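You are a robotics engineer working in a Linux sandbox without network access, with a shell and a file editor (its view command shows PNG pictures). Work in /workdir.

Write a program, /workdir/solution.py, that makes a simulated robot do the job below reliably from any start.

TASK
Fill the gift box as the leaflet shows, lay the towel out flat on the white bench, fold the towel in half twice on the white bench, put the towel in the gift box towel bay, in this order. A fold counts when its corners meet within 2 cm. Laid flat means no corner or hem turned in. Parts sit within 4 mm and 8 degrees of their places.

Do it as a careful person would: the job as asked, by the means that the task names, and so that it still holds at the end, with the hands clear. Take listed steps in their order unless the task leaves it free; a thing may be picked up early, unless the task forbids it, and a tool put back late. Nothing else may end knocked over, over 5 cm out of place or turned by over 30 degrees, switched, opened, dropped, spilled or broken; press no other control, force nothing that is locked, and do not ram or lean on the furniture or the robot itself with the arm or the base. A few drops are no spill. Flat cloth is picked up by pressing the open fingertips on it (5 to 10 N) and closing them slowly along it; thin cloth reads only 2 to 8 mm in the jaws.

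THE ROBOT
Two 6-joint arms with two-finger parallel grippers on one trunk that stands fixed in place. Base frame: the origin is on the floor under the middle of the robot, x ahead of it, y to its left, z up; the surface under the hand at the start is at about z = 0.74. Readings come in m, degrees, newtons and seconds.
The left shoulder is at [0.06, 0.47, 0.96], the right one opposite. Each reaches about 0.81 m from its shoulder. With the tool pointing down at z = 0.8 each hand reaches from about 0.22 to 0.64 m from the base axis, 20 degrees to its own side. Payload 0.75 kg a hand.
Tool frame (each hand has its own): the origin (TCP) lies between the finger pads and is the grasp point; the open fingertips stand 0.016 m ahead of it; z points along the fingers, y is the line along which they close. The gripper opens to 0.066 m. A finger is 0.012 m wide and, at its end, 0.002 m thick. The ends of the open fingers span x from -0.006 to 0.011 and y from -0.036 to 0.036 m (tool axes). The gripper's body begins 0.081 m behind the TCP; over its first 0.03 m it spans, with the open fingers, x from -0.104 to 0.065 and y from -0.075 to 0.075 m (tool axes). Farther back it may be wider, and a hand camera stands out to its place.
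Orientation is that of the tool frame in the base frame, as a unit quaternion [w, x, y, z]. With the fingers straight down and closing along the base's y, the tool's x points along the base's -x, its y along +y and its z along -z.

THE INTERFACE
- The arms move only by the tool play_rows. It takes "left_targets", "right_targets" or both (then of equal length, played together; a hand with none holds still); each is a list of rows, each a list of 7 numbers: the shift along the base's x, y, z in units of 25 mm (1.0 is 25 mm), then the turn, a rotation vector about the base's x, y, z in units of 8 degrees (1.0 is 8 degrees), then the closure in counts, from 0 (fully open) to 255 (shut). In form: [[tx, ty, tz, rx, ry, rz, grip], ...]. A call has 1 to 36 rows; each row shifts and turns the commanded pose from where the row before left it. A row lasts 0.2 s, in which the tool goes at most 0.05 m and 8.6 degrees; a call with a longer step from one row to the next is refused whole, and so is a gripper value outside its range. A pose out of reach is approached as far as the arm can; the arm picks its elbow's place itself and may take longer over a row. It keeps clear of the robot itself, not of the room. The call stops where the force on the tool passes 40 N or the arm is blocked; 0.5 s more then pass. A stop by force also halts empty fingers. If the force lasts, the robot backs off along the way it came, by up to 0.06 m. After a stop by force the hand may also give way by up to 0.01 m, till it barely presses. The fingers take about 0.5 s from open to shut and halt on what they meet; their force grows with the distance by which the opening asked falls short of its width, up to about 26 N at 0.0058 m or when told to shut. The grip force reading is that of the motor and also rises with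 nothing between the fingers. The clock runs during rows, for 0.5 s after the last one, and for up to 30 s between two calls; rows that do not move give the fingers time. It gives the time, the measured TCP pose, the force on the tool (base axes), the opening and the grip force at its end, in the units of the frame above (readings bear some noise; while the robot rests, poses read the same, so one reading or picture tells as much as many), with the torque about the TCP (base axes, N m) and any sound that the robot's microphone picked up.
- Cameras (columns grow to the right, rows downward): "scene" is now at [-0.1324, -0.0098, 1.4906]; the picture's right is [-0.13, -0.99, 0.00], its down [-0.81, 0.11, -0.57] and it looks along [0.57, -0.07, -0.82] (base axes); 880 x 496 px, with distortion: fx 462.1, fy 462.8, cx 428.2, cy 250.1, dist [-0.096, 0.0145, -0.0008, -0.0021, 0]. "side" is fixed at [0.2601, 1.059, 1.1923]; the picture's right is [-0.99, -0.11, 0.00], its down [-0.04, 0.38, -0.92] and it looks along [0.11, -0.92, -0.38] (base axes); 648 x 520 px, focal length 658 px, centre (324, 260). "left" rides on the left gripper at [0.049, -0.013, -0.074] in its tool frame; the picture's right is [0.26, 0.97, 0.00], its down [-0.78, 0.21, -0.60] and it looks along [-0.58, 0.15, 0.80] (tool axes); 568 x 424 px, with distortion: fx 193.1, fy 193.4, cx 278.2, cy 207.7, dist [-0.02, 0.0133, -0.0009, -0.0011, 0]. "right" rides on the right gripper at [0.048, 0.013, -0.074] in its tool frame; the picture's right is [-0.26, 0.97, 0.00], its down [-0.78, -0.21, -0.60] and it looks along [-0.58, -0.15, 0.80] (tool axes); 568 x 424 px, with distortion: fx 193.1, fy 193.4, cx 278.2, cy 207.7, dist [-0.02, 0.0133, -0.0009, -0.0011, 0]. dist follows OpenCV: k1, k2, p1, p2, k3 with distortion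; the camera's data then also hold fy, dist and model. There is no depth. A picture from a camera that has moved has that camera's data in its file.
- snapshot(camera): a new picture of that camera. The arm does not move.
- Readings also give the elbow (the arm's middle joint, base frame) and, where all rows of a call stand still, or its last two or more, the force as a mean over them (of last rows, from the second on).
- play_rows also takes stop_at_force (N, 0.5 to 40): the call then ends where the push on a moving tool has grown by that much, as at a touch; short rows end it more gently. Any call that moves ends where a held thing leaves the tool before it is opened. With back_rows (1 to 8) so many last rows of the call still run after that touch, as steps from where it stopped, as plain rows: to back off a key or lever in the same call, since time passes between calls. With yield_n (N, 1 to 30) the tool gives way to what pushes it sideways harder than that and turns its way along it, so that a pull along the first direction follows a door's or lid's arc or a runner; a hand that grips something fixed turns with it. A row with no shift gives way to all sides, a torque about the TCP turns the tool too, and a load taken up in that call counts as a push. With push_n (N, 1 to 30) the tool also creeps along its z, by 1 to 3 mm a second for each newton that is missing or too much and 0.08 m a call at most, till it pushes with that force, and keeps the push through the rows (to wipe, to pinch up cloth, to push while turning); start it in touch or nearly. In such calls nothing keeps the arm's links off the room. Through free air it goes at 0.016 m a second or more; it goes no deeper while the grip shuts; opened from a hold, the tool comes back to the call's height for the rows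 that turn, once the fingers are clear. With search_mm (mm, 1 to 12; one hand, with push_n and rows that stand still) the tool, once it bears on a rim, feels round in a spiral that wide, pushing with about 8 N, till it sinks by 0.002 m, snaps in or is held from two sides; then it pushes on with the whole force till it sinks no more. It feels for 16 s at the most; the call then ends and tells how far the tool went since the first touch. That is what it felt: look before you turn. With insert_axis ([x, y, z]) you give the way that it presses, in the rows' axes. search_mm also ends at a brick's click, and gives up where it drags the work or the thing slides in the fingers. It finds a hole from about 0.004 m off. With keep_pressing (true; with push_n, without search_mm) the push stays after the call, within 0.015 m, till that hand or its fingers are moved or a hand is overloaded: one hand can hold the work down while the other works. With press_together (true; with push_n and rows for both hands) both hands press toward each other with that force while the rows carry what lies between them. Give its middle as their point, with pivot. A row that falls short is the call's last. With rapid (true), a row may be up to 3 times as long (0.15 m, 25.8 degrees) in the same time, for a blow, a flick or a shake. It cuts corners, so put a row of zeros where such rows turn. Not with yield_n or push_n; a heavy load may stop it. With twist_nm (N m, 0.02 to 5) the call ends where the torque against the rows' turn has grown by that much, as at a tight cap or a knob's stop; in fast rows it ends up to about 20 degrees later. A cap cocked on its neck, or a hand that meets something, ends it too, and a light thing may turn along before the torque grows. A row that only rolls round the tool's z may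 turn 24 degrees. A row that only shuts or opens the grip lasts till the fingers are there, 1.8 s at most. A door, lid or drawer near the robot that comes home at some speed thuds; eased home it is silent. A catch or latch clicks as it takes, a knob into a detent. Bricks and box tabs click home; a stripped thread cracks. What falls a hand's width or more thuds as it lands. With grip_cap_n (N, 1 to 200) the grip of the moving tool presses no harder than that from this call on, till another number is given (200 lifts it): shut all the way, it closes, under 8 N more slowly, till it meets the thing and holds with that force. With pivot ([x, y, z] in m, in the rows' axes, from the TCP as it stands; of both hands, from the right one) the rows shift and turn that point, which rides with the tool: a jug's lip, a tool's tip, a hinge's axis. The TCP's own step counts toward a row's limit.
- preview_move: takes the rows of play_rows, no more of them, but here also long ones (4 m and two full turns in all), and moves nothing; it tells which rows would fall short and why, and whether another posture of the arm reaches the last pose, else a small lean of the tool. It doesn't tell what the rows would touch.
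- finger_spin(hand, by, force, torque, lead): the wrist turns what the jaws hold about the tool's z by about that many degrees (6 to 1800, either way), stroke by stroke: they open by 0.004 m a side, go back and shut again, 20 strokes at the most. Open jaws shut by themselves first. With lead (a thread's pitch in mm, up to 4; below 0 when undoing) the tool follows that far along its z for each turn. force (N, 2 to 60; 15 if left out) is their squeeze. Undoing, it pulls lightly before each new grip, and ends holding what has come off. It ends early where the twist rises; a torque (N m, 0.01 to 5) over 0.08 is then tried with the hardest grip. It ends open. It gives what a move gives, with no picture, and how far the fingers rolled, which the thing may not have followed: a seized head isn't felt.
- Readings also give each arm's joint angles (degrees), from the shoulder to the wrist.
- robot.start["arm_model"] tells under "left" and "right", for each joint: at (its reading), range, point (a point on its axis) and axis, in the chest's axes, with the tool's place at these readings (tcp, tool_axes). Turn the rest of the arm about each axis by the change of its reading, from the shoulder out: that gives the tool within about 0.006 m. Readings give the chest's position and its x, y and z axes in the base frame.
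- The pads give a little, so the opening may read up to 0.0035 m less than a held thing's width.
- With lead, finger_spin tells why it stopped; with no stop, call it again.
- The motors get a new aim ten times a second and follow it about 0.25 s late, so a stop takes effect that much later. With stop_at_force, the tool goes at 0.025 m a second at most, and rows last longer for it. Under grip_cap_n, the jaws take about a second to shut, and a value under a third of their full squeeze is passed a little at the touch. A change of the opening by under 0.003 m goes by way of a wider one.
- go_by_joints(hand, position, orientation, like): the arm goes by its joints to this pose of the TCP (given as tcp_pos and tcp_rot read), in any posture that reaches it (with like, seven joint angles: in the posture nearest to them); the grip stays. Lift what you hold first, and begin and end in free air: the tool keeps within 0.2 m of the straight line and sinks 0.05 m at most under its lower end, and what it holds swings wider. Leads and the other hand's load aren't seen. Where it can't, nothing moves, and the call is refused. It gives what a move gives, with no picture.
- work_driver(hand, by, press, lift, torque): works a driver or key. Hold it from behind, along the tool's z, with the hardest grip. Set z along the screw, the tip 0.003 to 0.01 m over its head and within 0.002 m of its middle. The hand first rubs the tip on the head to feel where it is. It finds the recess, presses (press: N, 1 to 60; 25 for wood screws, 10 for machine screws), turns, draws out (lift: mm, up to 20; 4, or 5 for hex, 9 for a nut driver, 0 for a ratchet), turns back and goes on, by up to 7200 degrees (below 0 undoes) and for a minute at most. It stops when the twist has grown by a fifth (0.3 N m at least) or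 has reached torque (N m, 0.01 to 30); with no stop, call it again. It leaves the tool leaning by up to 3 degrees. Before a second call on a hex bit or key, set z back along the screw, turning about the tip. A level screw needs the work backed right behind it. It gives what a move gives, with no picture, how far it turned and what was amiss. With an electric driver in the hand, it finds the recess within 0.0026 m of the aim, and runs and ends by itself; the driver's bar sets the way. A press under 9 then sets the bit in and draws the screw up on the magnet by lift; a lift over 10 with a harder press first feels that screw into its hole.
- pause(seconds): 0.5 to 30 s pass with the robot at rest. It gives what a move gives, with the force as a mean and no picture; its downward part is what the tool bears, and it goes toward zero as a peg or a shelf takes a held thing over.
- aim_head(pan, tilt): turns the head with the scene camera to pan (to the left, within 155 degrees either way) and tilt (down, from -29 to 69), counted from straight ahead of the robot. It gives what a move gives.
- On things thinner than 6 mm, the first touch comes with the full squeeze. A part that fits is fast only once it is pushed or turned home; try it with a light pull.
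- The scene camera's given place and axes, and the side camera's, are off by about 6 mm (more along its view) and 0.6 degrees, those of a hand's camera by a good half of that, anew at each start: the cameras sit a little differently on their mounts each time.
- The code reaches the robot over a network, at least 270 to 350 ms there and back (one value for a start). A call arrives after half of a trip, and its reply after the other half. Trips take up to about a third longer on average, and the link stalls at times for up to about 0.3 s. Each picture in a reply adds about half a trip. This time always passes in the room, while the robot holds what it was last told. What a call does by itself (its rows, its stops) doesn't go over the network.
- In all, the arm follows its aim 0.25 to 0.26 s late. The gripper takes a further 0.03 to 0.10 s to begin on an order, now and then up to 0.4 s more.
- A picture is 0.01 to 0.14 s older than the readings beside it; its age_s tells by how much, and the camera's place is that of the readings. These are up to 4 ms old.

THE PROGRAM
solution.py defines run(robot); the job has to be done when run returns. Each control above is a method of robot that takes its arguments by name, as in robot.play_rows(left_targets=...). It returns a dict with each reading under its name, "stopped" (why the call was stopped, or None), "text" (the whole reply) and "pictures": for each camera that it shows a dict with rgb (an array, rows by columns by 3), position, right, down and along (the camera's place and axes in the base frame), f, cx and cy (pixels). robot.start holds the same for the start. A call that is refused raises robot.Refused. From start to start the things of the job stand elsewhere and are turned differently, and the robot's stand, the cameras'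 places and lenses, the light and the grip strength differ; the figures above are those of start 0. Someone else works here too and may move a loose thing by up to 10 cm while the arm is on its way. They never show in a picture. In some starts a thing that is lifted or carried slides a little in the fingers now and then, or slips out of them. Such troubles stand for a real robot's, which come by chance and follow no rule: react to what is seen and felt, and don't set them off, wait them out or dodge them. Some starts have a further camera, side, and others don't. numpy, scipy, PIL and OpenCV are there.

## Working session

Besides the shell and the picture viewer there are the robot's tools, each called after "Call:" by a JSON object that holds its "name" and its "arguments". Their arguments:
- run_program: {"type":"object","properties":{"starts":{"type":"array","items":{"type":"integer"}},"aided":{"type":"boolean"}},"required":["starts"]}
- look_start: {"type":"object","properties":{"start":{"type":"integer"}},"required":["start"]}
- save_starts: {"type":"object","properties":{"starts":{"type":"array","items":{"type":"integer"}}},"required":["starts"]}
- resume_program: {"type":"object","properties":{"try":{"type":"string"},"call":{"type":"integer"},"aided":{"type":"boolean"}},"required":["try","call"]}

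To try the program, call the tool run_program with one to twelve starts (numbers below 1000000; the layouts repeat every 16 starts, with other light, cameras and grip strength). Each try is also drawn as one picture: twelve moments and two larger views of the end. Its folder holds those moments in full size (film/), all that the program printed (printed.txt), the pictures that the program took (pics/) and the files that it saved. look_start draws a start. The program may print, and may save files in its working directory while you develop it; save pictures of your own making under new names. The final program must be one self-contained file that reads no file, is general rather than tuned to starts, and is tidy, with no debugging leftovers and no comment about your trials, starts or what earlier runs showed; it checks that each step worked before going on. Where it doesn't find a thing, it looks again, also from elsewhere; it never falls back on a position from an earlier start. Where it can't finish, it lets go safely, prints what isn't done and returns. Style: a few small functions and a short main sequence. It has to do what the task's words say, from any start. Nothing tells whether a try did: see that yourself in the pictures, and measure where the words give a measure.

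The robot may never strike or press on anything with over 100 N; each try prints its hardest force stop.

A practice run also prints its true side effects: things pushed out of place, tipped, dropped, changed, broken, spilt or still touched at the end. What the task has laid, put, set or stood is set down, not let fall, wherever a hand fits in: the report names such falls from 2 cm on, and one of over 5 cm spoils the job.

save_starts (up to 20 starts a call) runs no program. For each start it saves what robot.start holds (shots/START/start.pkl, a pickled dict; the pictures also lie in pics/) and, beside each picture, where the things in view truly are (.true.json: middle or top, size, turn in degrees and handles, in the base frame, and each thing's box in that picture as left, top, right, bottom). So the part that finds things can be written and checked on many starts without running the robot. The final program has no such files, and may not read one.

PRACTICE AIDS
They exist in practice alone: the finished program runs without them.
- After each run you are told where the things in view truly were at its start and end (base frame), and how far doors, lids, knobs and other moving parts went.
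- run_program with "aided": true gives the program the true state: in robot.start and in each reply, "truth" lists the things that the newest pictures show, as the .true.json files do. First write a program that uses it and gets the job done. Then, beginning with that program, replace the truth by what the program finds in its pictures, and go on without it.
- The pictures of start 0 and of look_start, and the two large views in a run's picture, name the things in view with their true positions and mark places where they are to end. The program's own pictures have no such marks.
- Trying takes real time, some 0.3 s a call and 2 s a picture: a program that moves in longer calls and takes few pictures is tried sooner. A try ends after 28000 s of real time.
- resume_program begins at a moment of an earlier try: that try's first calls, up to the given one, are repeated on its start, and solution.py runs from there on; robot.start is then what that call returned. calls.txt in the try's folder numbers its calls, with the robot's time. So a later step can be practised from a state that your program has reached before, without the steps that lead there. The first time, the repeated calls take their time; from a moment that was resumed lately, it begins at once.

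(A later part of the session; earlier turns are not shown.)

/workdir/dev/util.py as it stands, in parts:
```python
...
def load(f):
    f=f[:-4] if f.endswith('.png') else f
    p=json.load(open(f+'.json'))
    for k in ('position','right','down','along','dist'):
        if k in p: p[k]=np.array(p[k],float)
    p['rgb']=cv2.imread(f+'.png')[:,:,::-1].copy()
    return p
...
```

```bash
cd /workdir; cat src/20_view.py src/30_things.py
```

```text
# ---------------------------------------------------------------- pictures

class View:
    """A picture with its camera; `axes` holds the picture's right, down and viewing direction as columns."""

    def __init__(self, picture):
        self.rgb = np.asarray(picture["rgb"])
        self.eye = np.array(picture["position"], float)
        self.axes = np.array([picture["right"], picture["down"], picture["along"]], float).T
        self.given = (self.eye, self.axes)
        self.lens = np.array([[picture["f"], 0, picture["cx"]],
                              [0, picture.get("fy", picture["f"]), picture["cy"]], [0, 0, 1.0]])
        self.dist = np.array(picture.get("dist", np.zeros(5)), float)

    def project(self, points):
        c = (np.asarray(points, float) - self.eye) @ self.axes
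        depth = np.maximum(c[..., 2], 1e-3)
        x, y = c[..., 0] / depth, c[..., 1] / depth
        k1, k2, p1, p2, _ = self.dist
        r2 = np.minimum(x * x + y * y, 4.0)
        gain = 1 + k1 * r2 + k2 * r2 * r2
        u = x * gain + 2 * p1 * x * y + p2 * (r2 + 2 * x * x)
        v = y * gain + p1 * (r2 + 2 * y * y) + 2 * p2 * x * y
        return np.stack([self.lens[0, 0] * u + self.lens[0, 2], self.lens[1, 1] * v + self.lens[1, 2]], -1)

    def rays(self, pixels):
        flat = cv2.undistortPoints(np.asarray(pixels, float).reshape(-1, 1, 2), self.lens, self.dist)[:, 0]
        return unit(np.c_[flat, np.ones(len(flat))] @ self.axes.T).reshape(np.shape(pixels)[:-1] + (3,))

    def on_level(self, pixels, z):
        rays = self.rays(pixels)
        return self.eye + rays * ((z - self.eye[2]) / np.minimum(rays[..., 2:], -1e-3))

    def sample(self, image, pixels, outside=0.0):
        """The image's values at these pixels, interpolated."""
        flat = np.clip(np.asarray(pixels, np.float32).reshape(-1, 2), -9, 9999)
        grid = np.pad(flat, ((0, -len(flat) % 1024), (0, 0))).reshape(-1, 1024, 2)
        values = cv2.remap(image.astype(np.float32, copy=False), grid, None, cv2.INTER_LINEAR,
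                           borderValue=(outside,) * 4)
        return values.reshape((-1,) + image.shape[2:])[:len(flat)].reshape(np.shape(pixels)[:-1] + image.shape[2:])

    def covered_by(self, *bodies):
        """The mask of what the convex hulls of these point sets hide."""
        mask = np.zeros(self.rgb.shape[:2], np.uint8)
        for points in bodies:
            ahead = points[(points - self.eye) @ self.axes[:, 2] > 0.01]
            if len(ahead) > 2:
                hull = cv2.convexHull(np.clip(self.project(ahead), -3000, 3000).round().astype(np.int32))
                cv2.fillConvexPoly(mask, hull, 1)
        return mask > 0

    def colours(self):
        """The smoothed picture, balanced so that the lit bench is 1 in each channel."""
        smooth = cv2.GaussianBlur(self.rgb.astype(np.float32), (0, 0), 0.7)
        pixels = smooth[::3, ::3].reshape(-1, 3)
        plain = pixels[pixels.min(1) > 0.68 * pixels.max(1)]
        level = plain.min(1)
        white = np.median(plain[level >= np.percentile(level, 80)], axis=0) if len(plain) else smooth.max((0, 1))
        return smooth / np.maximum(white, 1).astype(np.float32)

    def hsv(self):
        return cv2.cvtColor(cv2.GaussianBlur(self.colours, (0, 0), 0.6), cv2.COLOR_RGB2HSV)

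    def likeness(self, colour):
        """From 0 to 1, how much each pixel has the colour (hue, hue tolerance, least saturation)."""
        hue, tolerance, saturation = colour
        h, s, v = np.moveaxis(self.hsv, -1, 0)
        return (np.clip(2 - 2 * np.abs(wrap(h - hue)) / (1.33 * tolerance), 0, 1)
                * np.clip(2.5 * s / saturation - 2, 0, 1) * np.clip((s * v - 0.04) / 0.03, 0, 1))

    def robot_mask(self):
        """The robot's own black parts."""
        dark = (self.hsv[..., 2] < 0.36) & (self.hsv[..., 1] * self.hsv[..., 2] < 0.06)
        return grown(opened(dark, 3), 2)


def disc(radius):
    return cv2.getStructuringElement(cv2.MORPH_ELLIPSE, (2 * radius + 1,) * 2)


def grown(mask, radius):
    return cv2.dilate(mask.astype(np.uint8), disc(radius)) > 0


def opened(mask, radius):
    return cv2.morphologyEx(mask.astype(np.uint8), cv2.MORPH_OPEN, disc(radius)) > 0


def closed(mask, radius):
    return cv2.morphologyEx(mask.astype(np.uint8), cv2.MORPH_CLOSE, disc(radius)) > 0


def blobs(mask, least=1):
    """The mask's connected parts, the largest first."""
    count, labels, stats, _ = cv2.connectedComponentsWithStats(mask.astype(np.uint8))
    order = sorted(range(1, count), key=lambda k: -stats[k, cv2.CC_STAT_AREA])
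    return [labels == k for k in order[:12] if stats[k, cv2.CC_STAT_AREA] >= least]


def pixels_of(mask):
    return np.argwhere(mask)[:, ::-1].astype(float)


def image_normals(view, points, tangents, outward):
    """Where outline points fall in the picture, and the outline's outward normals there."""
    pixels = view.project(points)
    normals = unit((view.project(points + 1e-4 * tangents) - pixels)[..., ::-1] * [-1, 1])
    sign = np.sign(((view.project(points + 1e-4 * outward) - pixels) * normals).sum(-1, keepdims=True))
    return pixels, normals * sign


def find_edges(view, image, outline, reach, hidden, least):
    """Looks across a model outline for edges: in a grey image brighter outside, in a colour image of any kind.

    Returns the edge pixels, their normals and which of them are trustworthy."""
    pixels, normals = image_normals(view, *outline)
    steps = np.arange(-reach - 1.5, reach + 1.6, 0.5)
    profile = view.sample(image, pixels[:, None] + steps[:, None] * normals[:, None], np.nan)
    rise = profile[:, 4:] - profile[:, :-4]
    rise = np.nan_to_num(np.linalg.norm(rise, axis=2) if rise.ndim == 3 else rise)
    steps, rows = steps[2:-2], np.arange(len(pixels))
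    peak = 1 + np.argmax((rise * np.exp(-0.5 * (steps / reach) ** 2))[:, 1:-1], 1)
    before, best, after = rise[rows, peak - 1], rise[rows, peak], rise[rows, peak + 1]
    shift = np.clip(0.5 * (before - after) / np.minimum(before - 2 * best + after, -1e-6), -1, 1)
    edges = pixels + (steps[peak] + 0.5 * shift)[:, None] * normals
    good = (best > least) & np.isfinite(profile.reshape(len(pixels), -1)).all(1)
    return edges, normals, good & (view.sample(hidden, edges, 1.0) + view.sample(hidden, pixels, 1.0) == 0)


def fit_outline(view, image, outline_at, spread, reaches, hidden, least):
    """Fits the parameters of outline_at(x, x0) to the edges; `spread` is their prior about zero.

    The outline is laid out at x0 and carried along to x. Returns x, the share of the visible outline
    that lies on an edge, and the edges found (index, pixel, normal)."""
    x, spread = np.zeros(len(spread)), np.asarray(spread, float)
    for reach in reaches:
        start = x.copy()
        edges, normals, good = find_edges(view, image, outline_at(x, start), reach, hidden, least)

        def misses(y):
            return ((view.project(outline_at(y, start)[0][good]) - edges[good]) * normals[good]).sum(1)

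        for _ in range(3):
            miss = misses(x)
            slopes = np.stack([(misses(x + step) - miss) / 0.01 for step in 0.01 * np.diag(spread)], 1)
            weight = 1 / (1 + (4 * miss / reach) ** 2)
            x = x - spread * np.linalg.solve((slopes.T * weight) @ slopes + np.eye(len(x)),
                                             slopes.T @ (weight * miss) + x / spread)
    on_edge = np.flatnonzero(good)[np.abs(misses(x)) < 1.0]
    points = outline_at(x, start)[0]
    visible = np.count_nonzero(view.sample(hidden, view.project(points), 1.0) == 0)
    return x, len(on_edge) / max(visible, 12), (points[on_edge], edges[on_edge], normals[on_edge])


# ---------------------------------------------------------------- finding the box and the parts

@dataclass
class Frame:
    """Where a rigid thing is: the middle of its underside, and its axes as columns."""
    origin: np.ndarray
    axes: np.ndarray

    def place(self, points):
        return self.origin + np.asarray(points, float) @ self.axes.T

    def local(self, points):
        return (points - self.origin) @ self.axes

    def carry(self, frame):
        """A frame given in this one's axes, in the base's."""
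        return Frame(self.place(frame.origin), self.axes @ frame.axes)

    def relate(self, frame):
        """A frame given in the base's axes, in this one's."""
        return Frame(self.local(frame.origin), self.axes.T @ frame.axes)

    def moved(self, x):
        """Shifted by x[:3] and turned by x[3:] degrees, both in its own axes."""
        return Frame(self.place(x[:3]), self.axes @ turned(x[3:]))

    @property
    def heading(self):
        return bearing(self.axes[:, 0])


def level_frame(xy, heading=0.0, z=BENCH):
    return Frame(at(xy, z), rot("z", heading))


def ring(count, start=0.0, end=2 * math.pi):
    angles = start + (end - start) * (np.arange(count) + 0.5) / count
    return np.stack([np.cos(angles), np.sin(angles), 0 * angles], 1)


def box_outline(eye):
    """The box's edges between dark and light as seen from `eye`: points, tangents, ways to the light side."""
    points, outward = [], []
    for kind in LEAFLET:
        points.append(at(kind.pocket, INSERT_TOP) + (kind.radius + POCKET_PLAY) * ring(24))
        outward.append(ring(24))
    a, b = BOX_HALF[0] - BOX_WALL, BOX_HALF[1] - BOX_WALL
    for x0, x1, y, floor, light in ((-BOX_HALF[0], *BOX_HALF, 0.0, 1), (-a, DIVIDER[0], b, BOX_FLOOR, -1),
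                                    (DIVIDER[1], a, b, INSERT_TOP, -1)):
        corners = np.array([(x0, -y), (x1, -y), (x1, y), (x0, y), (x0, -y)])
        for p, q in zip(corners, corners[1:]):
            normal = light * np.cross(unit(at(q - p, 0)), UP)
            z = floor if (eye[:2] - p) @ normal[:2] > 0 else BOX_HEIGHT
            points.append(at(p, z) + np.linspace(0.08, 0.92, 16)[:, None] * at(q - p, 0))
            outward.append(np.tile(normal, (16, 1)))
    outward = np.vstack(outward)
    return np.vstack(points), np.cross(outward, UP), outward


def part_outline(kind, eye):
    """A part's silhouette and the rims of its sections as seen from `eye`, in its own axes."""
    facing, pieces = math.atan2(eye[1], eye[0]), []
    for number, (radius, low, high) in enumerate(kind.sections):
        half = math.acos(min(radius / max(length(eye[:2]), 1e-6), 1.0))
        for side in ring(2, facing - 2 * half, facing + 2 * half):
            heights = np.linspace(low + 0.003, high - 0.002, round((high - low) / 0.006))
            pieces += [(radius * side + z * UP, UP, side) for z in heights]
        if number == 0:
            near = ring(14, facing - half, facing + half)
            pieces += [((radius - FOOT_ROUNDING) * n + low * UP, np.cross(n, UP), n - UP) for n in near]
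        arc = math.pi if number == len(kind.sections) - 1 else 1.8
        rim = ring(round(radius * 500 * arc), facing - arc, facing + arc)
        pieces += [(radius * n + high * UP, np.cross(n, UP), n) for n in rim]
    return tuple(np.array(column) for column in zip(*pieces))


def part_hull(kind, frame, margin=0.0):
    return frame.place(np.vstack([(radius + margin) * ring(12) + z * UP
                                  for radius, low, high in kind.sections for z in (low, high + margin)]))


def block_hull(frame, half, height, margin=0.0):
    x, y = half[0] + margin, half[1] + margin
    return frame.place(list(itertools.product((-x, x), (-y, y), (0, height + margin))))


def fit_frame(view, image, guess, outline, spread, reaches, hidden, least):
    """Refines a frame by its outline(eye); returns it, the share of the outline found, and the edges."""
    @functools.lru_cache(1)
    def laid_out(x0):
        return outline(guess.moved(np.array(x0)).local(view.eye))

    def outline_at(x, x0):
        frame, (points, tangents, outward) = guess.moved(x), laid_out(tuple(x0))
        return frame.place(points), tangents @ frame.axes.T, outward @ frame.axes.T

    x, share, (points, pixels, normals) = fit_outline(view, image, outline_at, spread, reaches, hidden, least)
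    frame = guess.moved(x)
    return frame, share, (frame.local(points), pixels, normals)


def fit_box(view, guess, spread, reaches, hidden=False):
    return fit_frame(view, view.colours[..., 1], guess, box_outline, spread, reaches, view.robot_mask | hidden, 0.1)


def part_image(view, kind):
    """The picture in which a part's edges are sought: its colours, and how like the part's they are."""
    shades = np.sqrt(np.maximum(view.colours, 0))
    return shades if kind.colour is None else np.dstack([shades, 0.12 * view.likeness(kind.colour)])


def fit_part(view, kind, guess, spread, hidden=False, reaches=(4, 3, 2, 2)):
    return fit_frame(view, part_image(view, kind), guess, functools.partial(part_outline, kind), spread, reaches,
                     hidden | np.zeros(view.rgb.shape[:2], bool), 0.02)


def outline_in(view, outline, frames):
    """Where an outline falls in the picture at each of these frames, and its normals there."""
    points, tangents, outward = outline
    origins, axes = np.array([f.origin for f in frames]), np.array([f.axes.T for f in frames])
    return image_normals(view, origins[:, None] + points @ axes, tangents @ axes, outward @ axes)


def edge_scores(view, pixels, normals):
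    """From 0 to 1, how plainly a sharp edge runs through each of these pixels."""
    shades = np.sqrt(np.maximum(view.colours, 0))
    across = np.stack([view.sample(shades, pixels + k * normals) for k in (-3, -1, 1, 3)])
    step = np.linalg.norm(across[2] - across[1], axis=-1)
    ramp = np.linalg.norm(across[3] - across[0], axis=-1)
    return np.clip(np.minimum(step, 1.7 * step - 0.45 * ramp) / 0.05, 0, 1)


def part_scores(view, kind, frames, hidden=False):
    """How well a part's outline and colour show at each of these frames, from 0 to 1."""
    pixels, normals = outline_in(view, part_outline(kind, frames[len(frames) // 2].local(view.eye)), frames)
    score = edge_scores(view, pixels, normals)
    if kind.colour is None:
        score *= view.sample(view.hsv[..., 1] < 0.16, pixels - 3 * normals)
    else:
        like = view.likeness(kind.colour)
        inside, outside = view.sample(like, pixels - 2 * normals), view.sample(like, pixels + 2 * normals)
        score = 0.4 * score + 0.6 * inside * (1 - 0.6 * outside)
    seen = view.sample(hidden | np.zeros(view.rgb.shape[:2], bool), pixels, 1.0) == 0
    return (score * seen).sum(1) / np.maximum(seen.sum(1), 0.6 * seen.shape[1])


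def search_part(view, kind, guess, reach, step, hidden=False):
    """The best of the places around `guess`, shifted level, and its score."""
    shifts = np.arange(-reach, reach + step / 2, step)
    frames = [Frame(guess.origin + [x, y, 0], guess.axes) for x in shifts for y in shifts]
    scores = part_scores(view, kind, frames, hidden)
    return frames[int(np.argmax(scores))], float(scores.max())


class Plan:
    """A grid on the bench as seen from above: rows run along x, columns along y."""
    CELL, CORNER, SHAPE = 0.0025, np.array([0.12, -0.78]), (330, 624)

    @classmethod
    def cells(cls, xy):
        """As picture coordinates: column, row."""
        return ((np.asarray(xy)[..., :2] - cls.CORNER) / cls.CELL)[..., ::-1]

    @classmethod
    def places(cls, cells):
        return cls.CORNER + np.asarray(cells, float)[..., ::-1] * cls.CELL

    @classmethod
    def grid(cls):
        return cls.places(np.stack(np.meshgrid(np.arange(cls.SHAPE[1]), np.arange(cls.SHAPE[0])), -1))

    @classmethod
    def of(cls, view, image, z=BENCH):
        """The image as it would lie on the level z."""
        return view.sample(image, view.project(np.dstack([cls.grid(), np.full(cls.SHAPE, z)])))

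    @classmethod
    def area(cls, points):
        """The mask of these points' convex hull."""
        mask = np.zeros(cls.SHAPE, np.uint8)
        cv2.fillConvexPoly(mask, cv2.convexHull(cls.cells(points).round().astype(np.int32)), 1)
        return mask > 0


def peaks(worth, apart):
    """The places and values of a plan's peaks, the highest first, at least so many cells apart."""
    worth = worth.astype(np.float32)
    while True:
        _, peak, _, cell = cv2.minMaxLoc(worth)
        cv2.circle(worth, cell, apart, -99, -1)
        yield Plan.places(cell), peak


def find_box(view, hidden=False):
    """The box anywhere on the bench, or None."""
    red = Plan.of(view, view.likeness(BOX_COLOUR), BENCH + 0.8 * BOX_HEIGHT)
    red = cv2.resize(red, None, fx=0.5, fy=0.5, interpolation=cv2.INTER_AREA)
    offsets = (np.stack(np.meshgrid(np.arange(-48, 49), np.arange(-48, 49), indexing="ij"), -1)) * 2 * Plan.CELL
    found = []
    for heading in range(0, 360, 5):
        x, y = np.moveaxis(offsets @ rot("z", heading)[:2, :2], -1, 0)
        depth = np.minimum(BOX_HALF[0] - np.abs(x), BOX_HALF[1] - np.abs(y))
        walls = (np.abs(depth) < 0.008) | ((depth > 0) & (np.abs(x - np.mean(DIVIDER)) < 0.008))
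        match = cv2.filter2D(red, -1, np.where(walls, 1.0, -0.15 * (depth > 0)).astype(np.float32),
                             borderType=cv2.BORDER_CONSTANT)
        _, score, _, cell = cv2.minMaxLoc(match)
        found.append((score, heading, Plan.places(2 * np.array(cell) + 0.5)))
    fits = [fit_box(view, level_frame(xy, heading), (0.01, 0.01, 0.004, 0.4, 0.4, 4), (6, 4, 3, 2), hidden)
            for _, heading, xy in sorted(found, key=lambda f: -f[0])[:3]]
    best = max(fits, key=lambda fit: fit[1])
    return best if best[1] > 0.55 else None


def bench_mask(view):
    """The part of the plan that is the white bench, with whatever stands on it."""
    hsv = Plan.of(view, view.hsv)
    pale = opened((hsv[..., 2] > 0.62) & (hsv[..., 1] < 0.11), 2)
    middle = Plan.area(np.array([(0.3, -0.15), (0.3, 0.2), (0.6, 0.2), (0.6, -0.15)]))
    return Plan.area(Plan.places(pixels_of(max(blobs(pale), key=lambda part: (part & middle).sum()))))


def bright_discs(view, radius, z):
    """For each place of the plan, how much a pale disc on the level z stands out there on all sides."""
    grey = cv2.GaussianBlur(Plan.of(view, view.colours.min(2), z), (0, 0), 0.8)
    total = np.zeros(Plan.SHAPE, np.float32)
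    for way in ring(20)[:, :2] / Plan.CELL:
        inside, outside = (np.roll(grey, np.round(r * way).astype(int), (0, 1)) for r in (radius - 0.005, radius + 0.005))
        total += np.clip((inside - outside) / 0.05, -1, 1) * (inside > 0.6) / 20
    return total


def part_candidates(view, kind, allowed):
    """Places of the plan where a part may be: patches of its colour, or for a white one, its bright lid."""
    if kind.colour is None:
        evidence = bright_discs(view, kind.radius, BENCH + kind.height) * allowed
    else:
        evidence = cv2.GaussianBlur(Plan.of(view, view.likeness(kind.colour), BENCH + kind.height / 2) * allowed,
                                    (0, 0), 5)
    return [xy for xy, peak in itertools.islice(peaks(evidence, 16), 5) if peak > 0.1]


def find_standing(view, kind, allowed, hidden=False):
    """An upright part anywhere in the allowed part of the plan: its frame and score."""
    found = [search_part(view, kind, level_frame(xy), 0.021 if kind.colour else 0.006, 0.003, hidden)
             for xy in part_candidates(view, kind, allowed)]
    if not found:
        return None, 0.0
    return search_part(view, kind, max(found, key=lambda f: f[1])[0], 0.003, 0.001, hidden)


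def search_raised(views, kind, near, heights):
    """An upright part near a place, on whatever stands there or in any pocket; None if the views don't show it."""
    steps = np.arange(-0.06, 0.061, 0.003)
    places = near[:2] + np.array(list(itertools.product(steps, steps)))
    levels = views[0].sample(heights, Plan.cells(places))
    frames = [level_frame(xy, z=BENCH + z) for xy, level in zip(places, levels) for z in {level, min(level, BOX_FLOOR)}]
    scores = np.mean([part_scores(view, kind, frames, view.robot_mask) for view in views], 0)
    print("  raised", scores.max())  # DEBUG
    return frames[int(np.argmax(scores))] if scores.max() > 0.4 else None


def fit_silhouette(views, kind, near):
    """A coloured part in any attitude near a place, by how far its colour reaches each way; None if it isn't there."""
    fan, extents = ring(16)[:, :2].T, {}
    for view in views:
        around = view.covered_by(block_hull(level_frame(near), (0.07, 0.07), 0.09))
        patches = blobs(opened(view.likeness(kind.colour) > 0.5, 2) & around, 60)
        if len(patches) == 0:
            return None
        extents[view] = (pixels_of(sum(p for p in patches if p.sum() > 0.12 * patches[0].sum())) @ fan).max(0) + 0.5

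    def frame_at(x):
        axes = turned([*x[3:], 0])
        return Frame(at(near, BENCH) + x[:3] / 1000 - axes[:, 2] * kind.height / 2, axes)

    def misses(x):
        hull = part_hull(kind, frame_at(x))
        beyond = np.concatenate([(view.project(hull) @ fan).max(0) - extent for view, extent in extents.items()])
        return np.r_[beyond * np.where(beyond > 0, 0.6, 1), 1000 * min(hull[:, 2].min() - BENCH, 0)]

    starts = [(0, 0, 500 * kind.height, 0, 0)] + [(0, 0, 1000 * kind.radius, *turn[:2]) for turn in 90 * ring(6)]
    best = min((least_squares(misses, start, loss="soft_l1", max_nfev=40) for start in starts), key=lambda fit: fit.cost)
    print("  silhouette", round(best.cost, 1))  # DEBUG
    return frame_at(best.x) if best.cost < 20 * len(views) else None


def fit_rectangle(evidence, half):
    """The level frame of the rectangle of this size that holds the most evidence in the plan, and its mean there."""
    coarse = cv2.resize(evidence.astype(np.float32), None, fx=0.5, fy=0.5, interpolation=cv2.INTER_AREA)
    span = np.arange(-round(length(half) / Plan.CELL / 2) - 3, round(length(half) / Plan.CELL / 2) + 4)
    offsets, found = np.stack(np.meshgrid(span, span, indexing="ij"), -1) * 2 * Plan.CELL, []
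    for heading in range(-90, 90, 2):
        depth = (half - np.abs(offsets @ rot("z", heading)[:2, :2])).min(2)
        shape = np.clip(0.5 + depth / 0.02, 0, 1).astype(np.float32)
        _, score, _, cell = cv2.minMaxLoc(cv2.filter2D(coarse, -1, shape / shape.sum(), borderType=cv2.BORDER_CONSTANT))
        found.append((score, heading, Plan.places(2 * np.array(cell) + 0.5)))
    score, heading, xy = max(found, key=lambda f: f[0])
    return level_frame(xy, heading), score


def find_tray(view):
    """The towel's tray, or None."""
    orange = view.likeness(TRAY_COLOUR)
    unknown = view.robot_mask | grown(view.likeness(TOWEL_COLOUR) > 0.3, 2)
    frame, score = fit_rectangle(Plan.of(view, (2 * orange - 1) * ~unknown, BENCH + TRAY_HEIGHT / 2), TRAY_HALF)
    return frame if score > 0.15 else None
```

```bash
cd /workdir; cat dev/cloth0.py; cat build.py; cat dev/harness.py 2>/dev/null | head -120; ls dev
```

```text
"""python3 build.py dev/exp.py [checkpoint.pkl]  |  python3 build.py final"""
import sys, glob, base64, zlib, pickle
src=''.join(open(f).read() for f in sorted(glob.glob('/workdir/src/*.py')))
if sys.argv[1]=='final':
    src=''.join(l for l in src.splitlines(True) if '# DEBUG' not in l).rstrip()+'\n'
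else:
    st=base64.b64encode(zlib.compress(open(sys.argv[2],'rb').read())).decode() if len(sys.argv)>2 else ''
    if st: print('resume at call',pickle.load(open(sys.argv[2],'rb'))['n'])
    src+=f'STATE={st!r}\nQUIET=False\n'+open('/workdir/dev/harness.py').read()+open(sys.argv[1]).read()
compile(src,'solution.py','exec'); open('/workdir/solution.py','w').write(src)
import pickle as _pk, time as _tm, traceback as _tb
np.set_printoptions(precision=3, suppress=True, linewidth=170)
class Rec:
    """dev proxy: counts calls, logs replies"""
    def __init__(s, r, n=0):
        s.r, s.start, s.n, s.log, s.Refused, s.t0, s.last, s.truth = r, r.start, n, [], r.Refused, _tm.time(), r.start, {}
        s.time = r.start.get('time_s', 0); s.note(r.start)
    def note(s, o):
        for t in o.get('truth') or []: s.truth[t['name']] = t
    def near(s, p):
        c = np.array(s.truth.get('towel', {}).get('own_corners', []))
        if not len(c) or p is None: return ''
        k = int(np.argmin(np.linalg.norm(c - p, axis=1))); return f'corner {k} off {((p - c[k]) * 1000).round()} (z {c[:, 2]})'
    def __getattr__(s, name):
        def f(**a):
            o = getattr(s.r, name)(**a); s.n += 1; s.note(o)
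            if 'time_s' in o: s.last = o; s.time = o['time_s']
            if o.get('stopped'): print('   [call', s.n, 'stopped:', o['stopped'][:90], ']')
            s.log.append((s.n, name, a, {k: ({c: {x: y for x, y in p.items() if x != 'rgb'} for c, p in v.items()} if k == 'pictures' else v) for k, v in o.items()}))
            return o
        return f
_look = Robot.look
_views = []
def _look2(self, camera):
    v = _look(self, camera); c = self.controls
    cv2.imwrite(f'v{c.n:04d}_{camera}.png', v.rgb[:, :, ::-1])
    _views.append(dict(n=c.n, camera=camera, eye=v.eye, axes=v.axes, lens=v.lens, dist=v.dist, given=v.given, joints=v.joints, truth=dict(c.truth),
                       pose={h: (a.pose.origin, a.pose.axes, a.gap) for h, a in self.arms.items()}))
    print(f'   [{c.n} {camera}]')
    return v
Robot.look = _look2
def checkpoint(robot, bench, name, extra=None):
    fr = lambda f: None if f is None else (f.origin, f.axes)
    st = dict(n=robot.controls.n, head=robot.head_error, arms={h: (a.offsets, a.mount, a.aim, a.closure) for h, a in robot.arms.items()},
              bench={k: (('F', fr(v)) if isinstance(v, Frame) else v) for k, v in vars(bench).items() if k not in ('parts', 'packed', 'view', 'hold', 'tried')},
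              parts={k.name: fr(f) for k, f in bench.parts.items()}, packed=[k.name for k in bench.packed], extra=extra)
    _pk.dump(st, open(f'ck_{name}.pkl', 'wb')); print(f'== checkpoint {name} call {robot.controls.n} t={robot.controls.time} real={_tm.time()-robot.controls.t0:.0f}')
def restore(controls, st):
    robot, bench = Robot(Rec(controls, st['n'])), Bench(); K = {k.name: k for k in LEAFLET}
    robot.head_error = st['head']
    for h, v in st['arms'].items(): a = robot.arms[h]; a.offsets, a.mount, a.aim, a.closure = v; a.aim = None if a.aim is None or np.abs(a.aim).max() < 3 else a.aim
    for k, v in st['bench'].items(): setattr(bench, k, Frame(*v[1]) if isinstance(v, tuple) and v and isinstance(v[0], str) and v[0] == 'F' else v)
    if isinstance(bench.tray, np.ndarray): bench.tray = None
    bench.parts = {K[n]: Frame(*f) for n, f in st['parts'].items()}; bench.packed = {K[n] for n in st['packed']}
    return robot, bench
def run(controls):
    if STATE:
        import base64, zlib
        st = _pk.loads(zlib.decompress(base64.b64decode(STATE))); robot, bench = restore(controls, st); extra = st['extra']
    else:
        robot, bench, extra = Robot(Rec(controls)), Bench(), None
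    try: experiment(robot, bench, extra)
    except Exception: print('\n'.join(l for l in _tb.format_exc().splitlines() if '^^' not in l and '~~' not in l)[-600:])
    _pk.dump(robot.controls.log, open('log.pkl', 'wb')); _pk.dump(_views, open('views.pkl', 'wb'))
    print(f'end t={robot.controls.time} real={_tm.time()-robot.controls.t0:.0f}')
    if QUIET: print('\n' * 1 + ' ' * 3000)
_REC = []
_init = Rec.__init__
def _init2(s, *a): _init(s, *a); _REC[:] = [s]
Rec.__init__ = _init2
def robot_truth():
    t = _REC[0].truth.get('towel', {}); return np.array(t.get('own_corners', [])).round(3).tolist(), t.get('lies_open')
def tw(robot, cam='scene'):
    v = robot.look(cam); t = robot.controls.truth.get('towel', {})
    print('   towel', *robot_truth(), 'gaps', robot.left.gap, robot.right.gap)
    return np.array(t.get('own_corners', []))
def pairs(c):
    return 'pairs ' + str({f'{i}{j}': ((c[i] - c[j]) * 1000).round().tolist() for i in range(len(c)) for j in range(i) if np.linalg.norm(c[i] - c[j]) < 0.1})
def part_truth(kind):
    T = _REC[0].truth; t, b = T.get(kind.name), T.get('gift box')
    if not t or not b: return ''
    box = level_frame(b['centre'], b['yaw']); return 'truth', ((box.local(np.array(t['centre'])) - at(kind.pocket, BOX_FLOOR + kind.height / 2)) * 1000).round(1), t.get('tilt')
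_exp.py
base0.py
built.py
cloth0.py
cloth_old.py
e_all.py
e_drop.py
e_f1.py
e_f2.py
e_f3.py
e_f4.py
e_f5.py
e_f6.py
e_f7.py
e_f8.py
e_f9.py
e_g1.py
e_g2.py
e_id.py
e_items.py
e_keep.py
e_t1.py
e_t10.py
e_t11.py
e_t12.py
e_t2.py
e_t3.py
e_t4.py
e_t5.py
e_t6.py
e_t7.py
e_t8.py
e_t9.py
ed.py
fit_box.py
fit_err.py
fit_fingers.py
fit_play.py
grips.pkl
handerr.pkl
harness.py
held.pkl
layouts.py
lg.py
lib.py
m.py
ma.sh
mk.sh
mock.py
st1.py
t1.py
t10.py
t11.py
t12.py
t13.py
t14.py
t15.py
t16.py
t17.py
t18.py
t19.py
t2.py
t20.py
t21.py
t22.py
t23.py
t24.py
t25.py
t26.py
t27.py
t28.py
t29.py
t3.py
t30.py
t31.py
t32.py
t4.py
t5.py
t6.py
t7.py
t8.py
t9.py
t_scene.py
tips.pkl
util.py
```

```bash
cd /workdir; for s in 15 19; do echo "== $s"; grep -v "^   \[\|  step\|    came" runs/043_start$s/printed.txt | cut -c1-170 | head -48; done
```

```text
== 15
body wash bottle (30, 
  located body wash bottle [-0.6   -1.119  0.179] 0.75 0.71
  located body wash bottle [ 0.497 -0.02   0.47 ] 0.7 0.8
  traced 57 ('truth', array([  -6.6, -445.2,   -5. ]), 0)
DROPPED body wash bottle bench [ 0.355 -0.05   0.74 ]
pack part: dropped
 41
While freeing the hands: the body wash bottle is not in the fingers
  silhouette 1.9
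  sought [ 0.32  -0.055] (array([ 0.339, -0.058,  0.756]), array([-0.857, -0.514,  0.038])) {'name': 'body wash bottle', 'centre': [0.345, -0.051, 0.755], 'size': [0.03, 
relay body wash bottle right 70 [0.355 0.    0.74 ]
  traced 58 ('truth', array([  36.3, -247.6,  -31. ]), 90)
  held [-3.    -0.005] 0.64 0.41 SLID ('truth', array([  12.7, -299.4,    9. ]), 1)
  stood [0.356 0.    0.74 ] ('truth', array([  13.5, -301.5,   -5. ]), 2)
body wash bottle (0, 
  located body wash bottle [ 1.687 -1.318 -0.268] 0.71 0.64
  located body wash bottle [ 0.112 -0.678 -0.402] 0.7 0.76
  traced 62 ('truth', array([  12.5, -301.4,   -5. ]), 0)
  held [0.    0.001] 0.85 0.85  ('truth', array([-3.1, -0.1, 52. ]), 1)
  box [ 0.003 -0.372  0.524] [ 0.089 -0.195 -0.057] 0.95 178
  off [-2.634  0.532 51.415]
  held [0. 0.] 0.86 0.86  ('truth', array([ 0.9, -0.5, 24. ]), 1)
  box [-0.015 -0.03  -0.693] [-0.1    0.08  -0.076] 0.91 161
  off [ 0.58  -0.118 23.878]
  packed body wash bottle 0.62 0.39 ('truth', array([-1. ,  0.7, -1. ]), 0)
== checkpoint p1 call 93 t=181.2 real=201
shampoo bottle (0, 
  located shampoo bottle [ 0.967  0.764 -0.094] 0.65 0.61
  located shampoo bottle [-0.58   0.448 -0.105] 0.71 0.74
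  traced 68 ('truth', array([ -60.9, -315.4,   -5. ]), 0)
pack part: a pose is out of the right arm's reach
 104
  held [ 0.    -0.001] 0.91 0.91  ('truth', array([  11.4, -364.3,   16. ]), 1)
  stood [0.361 0.    0.74 ] ('truth', array([  11.3, -365.3,   -5. ]), 1)
  silhouette 1.4
  sought [0.375 0.   ] (array([ 0.361, -0.001,  0.782]), array([-0.013, -0.016,  1.   ])) {'name': 'shampoo bottle', 'centre': [0.366, 0.006, 0.781], 'size': [0.03, 0.03,
shampoo bottle (0, 
  located shampoo bottle [ 0.803  1.731 -0.494] 0.66 0.51
  located shampoo bottle [ 0.465  1.377 -0.252] 0.7 0.66
  traced 67 ('truth', array([  10.6, -362.2,   -4. ]), 1)
  held [0. 0.] 0.97 0.97  ('truth', array([ 1.6,  1.8, 81. ]), 1)
  box [-0.234 -0.252 -0.705] [-0.018 -0.106 -0.125] 0.95 116
  off [ 0.015  0.476 81.306]
  held [0. 0.] 0.98 0.98  ('truth', array([ 1.5,  0.8, 22. ]), 1)
  box [0.289 0.102 0.273] [ 0.006 -0.13  -0.031] 0.95 99
  off [ 0.211  0.01  22.284]
  packed shampoo bottle 0.67 0.47 ('truth', array([ 1.4, -0.2, -1. ]), 0)
== checkpoint p2 call 152 t=276.3 real=310
== 19
relay body wash bottle left 40 [0.32  0.027 0.74 ]
  located body wash bottle [-0.841  0.527 -0.071] 0.7 0.7
  located body wash bottle [-0.139  0.158  0.719] 0.68 0.81
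  traced 44 ('truth', array([-227.5, -393.8,   -5. ]), 0)
  held [0. 0.] 0.94 0.94  ('truth', array([  38.1, -440.8,   17. ]), 1)
  stood [0.321 0.027 0.74 ] ('truth', array([  35.1, -440.5,   -4. ]), 1)
body wash bottle (0, 
  located body wash bottle [ 2.598  0.856 -0.103] 0.61 0.66
  located body wash bottle [-1.731 -0.557  0.445] 0.61 0.84
  traced 52 ('truth', array([  36. , -441.6,   -5. ]), 0)
pack part: a pose is out of the right arm's reach
 58
  held [0.    0.003] 0.74 0.71  ('truth', array([  37.2, -439.7,   39. ]), 2)
  stood [0.321 0.029 0.74 ] ('truth', array([  37.1, -440.7,   -5. ]), 1)
  silhouette 2.7
  sought [0.333 0.03 ] (array([0.32 , 0.028, 0.78 ]), array([-0.011,  0.008,  1.   ])) {'name': 'body wash bottle', 'centre': [0.318, 0.03, 0.781], 'size': [0.03, 0.03, 0
body wash bottle (0, 
  FAR [0.088] 74
pack part: an arm did not get where it was sent
 74
  silhouette 4.2
  sought [0.333 0.03 ] (array([0.32 , 0.028, 0.78 ]), array([-0.008,  0.003,  1.   ])) {'name': 'body wash bottle', 'centre': [0.318, 0.03, 0.781], 'size': [0.03, 0.03, 0
body wash bottle (0, 
  FAR [0.087] 81
pack part: an arm did not get where it was sent
 81
  silhouette 2.6
  sought [0.333 0.03 ] (array([0.32 , 0.028, 0.78 ]), array([-0.011,  0.01 ,  1.   ])) {'name': 'body wash bottle', 'centre': [0.318, 0.03, 0.781], 'size': [0.03, 0.03, 0
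body wash bottle (0, 
  FAR [0.087] 88
pack part: an arm did not get where it was sent
 88
  silhouette 2.1
  sought [0.333 0.03 ] (array([0.32 , 0.028, 0.78 ]), array([-0.011,  0.013,  1.   ])) {'name': 'body wash bottle', 'centre': [0.318, 0.03, 0.781], 'size': [0.03, 0.03, 0
body wash bottle (0, 
  FAR [0.086] 95
pack part: an arm did not get where it was sent
 95
GAVE UP gave up on the step 'pack part'
== checkpoint p0 call 97 t=216.4 real=238
relay shampoo bottle left 10 [0.408 0.    0.74 ]
  located shampoo bottle [-0.19  -0.65  -0.063] 0.66 0.71
  located shampoo bottle [-0.652  0.166  0.492] 0.75 0.75
  traced 55 ('truth', array([ -81.6, -685.3,   -5. ]), 0)
  held [0.    0.001] 0.91 0.91  ('truth', array([ -45.6, -466.9,   16. ]), 0)
  stood [0.408 0.001 0.74 ] ('truth', array([ -46.7, -467.8,   -5. ]), 0)
shampoo bottle (8, 
  located shampoo bottle [-0.919  0.616  0.23 ] 0.63 0.66
```

```bash
cd /workdir; cat dev/t31.py; cat dev/mock.py; cat dev/lg.py; cat dev/lib.py | head -50
```

```text
from mock import *
import time
V=views('042_start19'); c=Mock(); r=Robot(c); b=Bench(); n=[k for k in V if k<=21][-1]; r.look=lambda cam:V[n]
survey(r,b); built.locate_part=lambda robot,arm,kind,g,*a:g; built.trace_edges=lambda *a:None; built.follow_slide=lambda *a:None; built.refit_held=lambda v,h:h.frame; built.see_box=lambda v,b,h:b.box; built.in_pocket=lambda *a:True; built.lower_part=lambda *a:True
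import io,contextlib
for k in LEAFLET:
    c.held=2*k.radius-0.0014; t0=time.time(); s=io.StringIO()
    with contextlib.redirect_stdout(s): pack_part(r,b,k)
    print([l for l in s.getvalue().splitlines() if l[0]!=' '],c.n,round(time.time()-t0,1))
k=LEAFLET[0]; b.packed.discard(k); c.held=0.0286
for place in ((0.35,0.0),(0.45,-0.15),(0.58,-0.35),(0.5,0.2)):
  out=[]
  for h in range(0,360,45):
    b.tried=set(); ax=turned(90*rot('z',h)[:,1]); b.parts[k]=Frame(at(place,BENCH+0.015+0.005*(place[1]<-0.3))-0.041*ax[:,2],ax); t0=time.time(); s=io.StringIO()
    try:
        with contextlib.redirect_stdout(s): pack_part(r,b,k); b.packed.discard(k)
        out.append('+'.join(''.join(l.split()[4:6]) for l in s.getvalue().splitlines() if l.startswith('relay'))+f' {time.time()-t0:.0f}s')
    except Trouble as t: out.append(str(t)[:22]+f' {time.time()-t0:.0f}s'); b.hold=None; r.park()
  print(place,out)
for p in ((0.3,-0.5),(0.66,-0.2),(0.65,0.2),(0.28,0.0),(0.66,0.0)): print(p,len(views_of(r,np.array(p))))
from lib import *
import built
built.robot_truth=lambda:''; built.part_truth=lambda k:''; built.tw=lambda *a:np.zeros((0,3)); built.pairs=lambda c:''; built.checkpoint=lambda *a:None
class Mock:
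    class Refused(Exception): pass
    def __init__(s):
        s.p={h:[PARKED[h].origin.copy(),PARKED[h].axes.copy(),0.066] for h in SIDE}; s.held=0.003; s.start=s.reply(); s.n=0; s.rows=0
    def near(s,p): return ''
    def reply(s):
        o={'stopped':None}
        for h,(p,r,g) in s.p.items():
            q=inverse(h,p,r); a=Arm.__new__(Arm); a.hand=h; q=q+a.softness(q)[0]; p,r=forward(h,q)
            x,y,z,w=Rotation.from_matrix(r).as_quat()
            o.update({h+'_tcp_pos':p,h+'_tcp_rot':[w,x,y,z],h+'_joint angles':np.insert(q,2,0),h+'_finger_gap':g,h+'_force':[0,0,10]})
        return o
    def play_rows(s,**a):
        s.n+=1
        for h in SIDE:
            for t in a.get(h+'_targets',[]):
                assert length(np.array(t[:3]))<=2 and length(np.array(t[3:6]))*8<=8.6 and 0<=t[6]<=255,(h,t); s.rows+=1
                s.p[h]=[s.p[h][0]+np.array(t[:3])*0.025,turned(np.array(t[3:6])*8)@s.p[h][1],max(s.held,0.066*(1-t[6]/255))]
            assert len(a.get(h+'_targets',[]))<=36
        return s.reply()
import sys,pickle,glob,numpy as np
run=sorted(glob.glob(f'/workdir/runs/{sys.argv[1]}*'))[-1]; a,b=int(sys.argv[2]),int(sys.argv[3])
for n,name,args,o in pickle.load(open(run+'/log.pkl','rb')):
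    if a<=n<=b and 'time_s' in o:
        s=f"{n} {name} t={o['time_s']} "+str({k:(len(v) if isinstance(v,list) and k.endswith('targets') else v) for k,v in args.items()})
        for h in ('left','right'):
            if h+'_targets' in args: s+=f"\n     {h} {o[h+'_tcp_pos']} F {o[h+'_force']} gap {o[h+'_finger_gap']}"
        print(s, o['stopped'] or '')
        if len(sys.argv)>4: print('     ',[l for l in o['text'].split('\n') if not l.startswith(('left_','right_','chest','head','time_s'))])
import glob, sys, types, json, pickle
sys.path.insert(0,'/workdir/dev')
import util
from util import load, truth, save, grid
_src=''.join(open(f).read() for f in sorted(glob.glob('/workdir/src/*.py')))
open('/workdir/dev/built.py','w').write(_src)
from built import *
np.set_printoptions(precision=3,suppress=True,linewidth=170)
NAMES={'blue':'shampoo bottle','green':'body wash bottle','pink':'lotion bottle','yellow':'bath oil bottle','purple':'bath salt jar','white':'hand cream jar','orange':'candle tin'}
def scene_pic(i): return load(sorted(glob.glob(f'/workdir/runs/003_start{i}/pics/*scene.png'))[1])
K={k.name:k for k in LEAFLET}
def views(run):
    out={}
    for d in pickle.load(open(f'/workdir/runs/{run}/views.pkl','rb')):
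        v=View.__new__(View); v.rgb=cv2.imread(f"/workdir/runs/{run}/v{d['n']:04d}_{d['camera']}.png")[:,:,::-1].copy()
        v.eye,v.axes,v.lens,v.dist,v.given,v.joints,v.camera=d['eye'],d['axes'],d['lens'],d['dist'],d['given'],d['joints'],d['camera']
        v.truth=d['truth']; v.pose={h:Frame(p[0],p[1]) for h,p in d['pose'].items()}; v.gap={h:p[2] for h,p in d['pose'].items()}
        out[d['n']]=v
    return out
def zoom(view,centre,half,scale,marks=()):
    x,y=int(centre[0])-half,int(centre[1])-half
    M=np.array([[scale,0,-(x-0.5)*scale-0.5],[0,scale,-(y-0.5)*scale-0.5]],float)
    im=cv2.warpAffine(view.rgb,M,(2*half*scale,2*half*scale),flags=cv2.INTER_CUBIC)
    for px,col in marks:
        for p in np.reshape(px,(-1,2)):
            q=M@[p[0],p[1],1]
            if np.abs(q).max()<9999: cv2.circle(im,(int(round(q[0])),int(round(q[1]))),1,col,-1)
    return im
```

```bash
cd /workdir/dev; python3 - <<'E'
import pickle,numpy as np
for n,name,args,o in pickle.load(open('/workdir/runs/043_start19/log.pkl','rb')):
    if 50<=n<=75 and 'time_s' in o:
        print(n,name,len(args.get('right_targets',[])),o['right_tcp_pos'],o['right_joint angles'],[l for l in o['text'].split('\n') if not l.startswith(('left_','right_','chest','head','time_s'))][:2])
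E
```

```text
50 play_rows 9 [0.3378, -0.0642, 0.8985] [55.9, 31.0, 0.0, 76.1, -0.7, 73.0, 8.2] ["right joints allow a turn about the tool's z of: [160.0, -180.0]"]
51 play_rows 6 [0.3545, -0.1609, 0.8689] [46.8, 21.7, 0.0, 97.9, -0.9, 60.5, 8.8] ["right joints allow a turn about the tool's z of: [160.0, -180.0]"]
52 play_rows 6 [0.3722, -0.2579, 0.854] [34.5, 15.3, 0.0, 111.6, -0.7, 52.8, 6.4] ["right joints allow a turn about the tool's z of: [170.0, -180.0]"]
53 play_rows 6 [0.3915, -0.355, 0.8534] [19.4, 11.2, 0.0, 118.0, -0.7, 50.4, 1.2] ["right joints allow a turn about the tool's z of: [170.0, -170.0]"]
54 play_rows 4 [0.4004, -0.4044, 0.8537] [11.1, 10.5, 0.0, 119.0, -0.6, 50.0, -1.9] ["right joints allow a turn about the tool's z of: [170.0, -170.0]"]
55 play_rows 6 [0.3777, -0.3084, 0.8524] [27.1, 12.3, 0.0, 116.5, -0.3, 51.0, 1.7] ["right joints allow a turn about the tool's z of: [170.0, -170.0]"]
56 play_rows 6 [0.3567, -0.213, 0.8687] [41.0, 16.2, 0.0, 106.6, -0.3, 57.3, 3.5] ["right joints allow a turn about the tool's z of: [170.0, -170.0]"]
57 play_rows 6 [0.3364, -0.1178, 0.8871] [52.0, 23.6, 0.0, 90.8, -0.3, 65.7, 2.1] ["right joints allow a turn about the tool's z of: [170.0, -170.0]"]
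58 play_rows 6 [0.3167, -0.0204, 0.8978] [60.4, 35.9, 0.0, 67.7, -0.3, 75.8, -2.1] ["right joints allow a turn about the tool's z of: [170.0, -170.0]"]
59 play_rows 5 [0.3186, 0.0302, 0.8413] [62.9, 49.9, 0.0, 53.0, -0.7, 76.3, 5.1] ["right joints allow a turn about the tool's z of: [170.0, -180.0]"]
61 play_rows 4 [0.3188, 0.0315, 0.8136] [62.9, 52.4, 0.0, 53.7, -0.6, 73.4, 5.2] ["right joints allow a turn about the tool's z of: [170.0, -180.0]"]
62 play_rows 3 [0.3188, 0.0313, 0.802] [62.9, 53.0, 0.0, 54.8, -0.6, 71.4, 5.2] ["right joints allow a turn about the tool's z of: [170.0, -180.0]"]
63 play_rows 3 [0.3189, 0.0312, 0.7978] [62.9, 53.3, 0.0, 54.9, -0.6, 70.9, 5.2] ["right joints allow a turn about the tool's z of: [170.0, -180.0]"]
64 play_rows 2 [0.3189, 0.0313, 0.7978] [62.9, 53.3, 0.0, 54.9, -0.5, 70.9, 5.2] ["right joints allow a turn about the tool's z of: [170.0, -180.0]"]
66 play_rows 2 [0.3175, 0.0293, 0.7941] [62.9, 53.7, 0.0, 54.9, -0.4, 71.2, 5.2] ["right joints allow a turn about the tool's z of: [170.0, -180.0]"]
67 play_rows 5 [0.3178, 0.0296, 0.8536] [62.8, 49.5, 0.0, 51.4, -0.4, 78.9, 5.2] ["right joints allow a turn about the tool's z of: [170.0, -180.0]"]
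68 play_rows 24 [0.2417, -0.6594, 1.0208] [-45.9, -17.8, 0.0, 116.1, -0.3, 81.5, -13.9] ["right joints allow a turn about the tool's z of: [190.0, -160.0]"]
70 play_rows 0 [0.241, -0.6585, 1.0201] [-46.0, -17.9, 0.0, 116.3, -0.3, 81.5, -14.1] ["left joints allow a turn about the tool's z of: [130.0, -220.0]"]
72 play_rows 0 [0.2408, -0.6584, 1.0199] [-46.0, -17.9, 0.0, 116.4, -0.3, 81.5, -14.1] ["left joints allow a turn about the tool's z of: [220.0, -120.0]"]
74 play_rows 24 [0.3107, -0.0477, 0.8903] [59.5, 31.5, 0.0, 76.8, -0.5, 72.0, 11.8] ['right hand out of reach, approached as far as the arm can: row 20 (row 20: the arm would meet the other arm; short by 0.018 m and 2.0 degrees)', "right joints allow a turn about the tool's z of: [160.0, -180.0]"]
75 play_rows 20 [0.2436, -0.6577, 1.0231] [-45.3, -17.9, 0.0, 115.8, -0.5, 81.9, -12.6] ["left joints allow a turn about the tool's z of: [160.0, -180.0]", "right joints allow a turn about the tool's z of: [180.0, -160.0]"]
```

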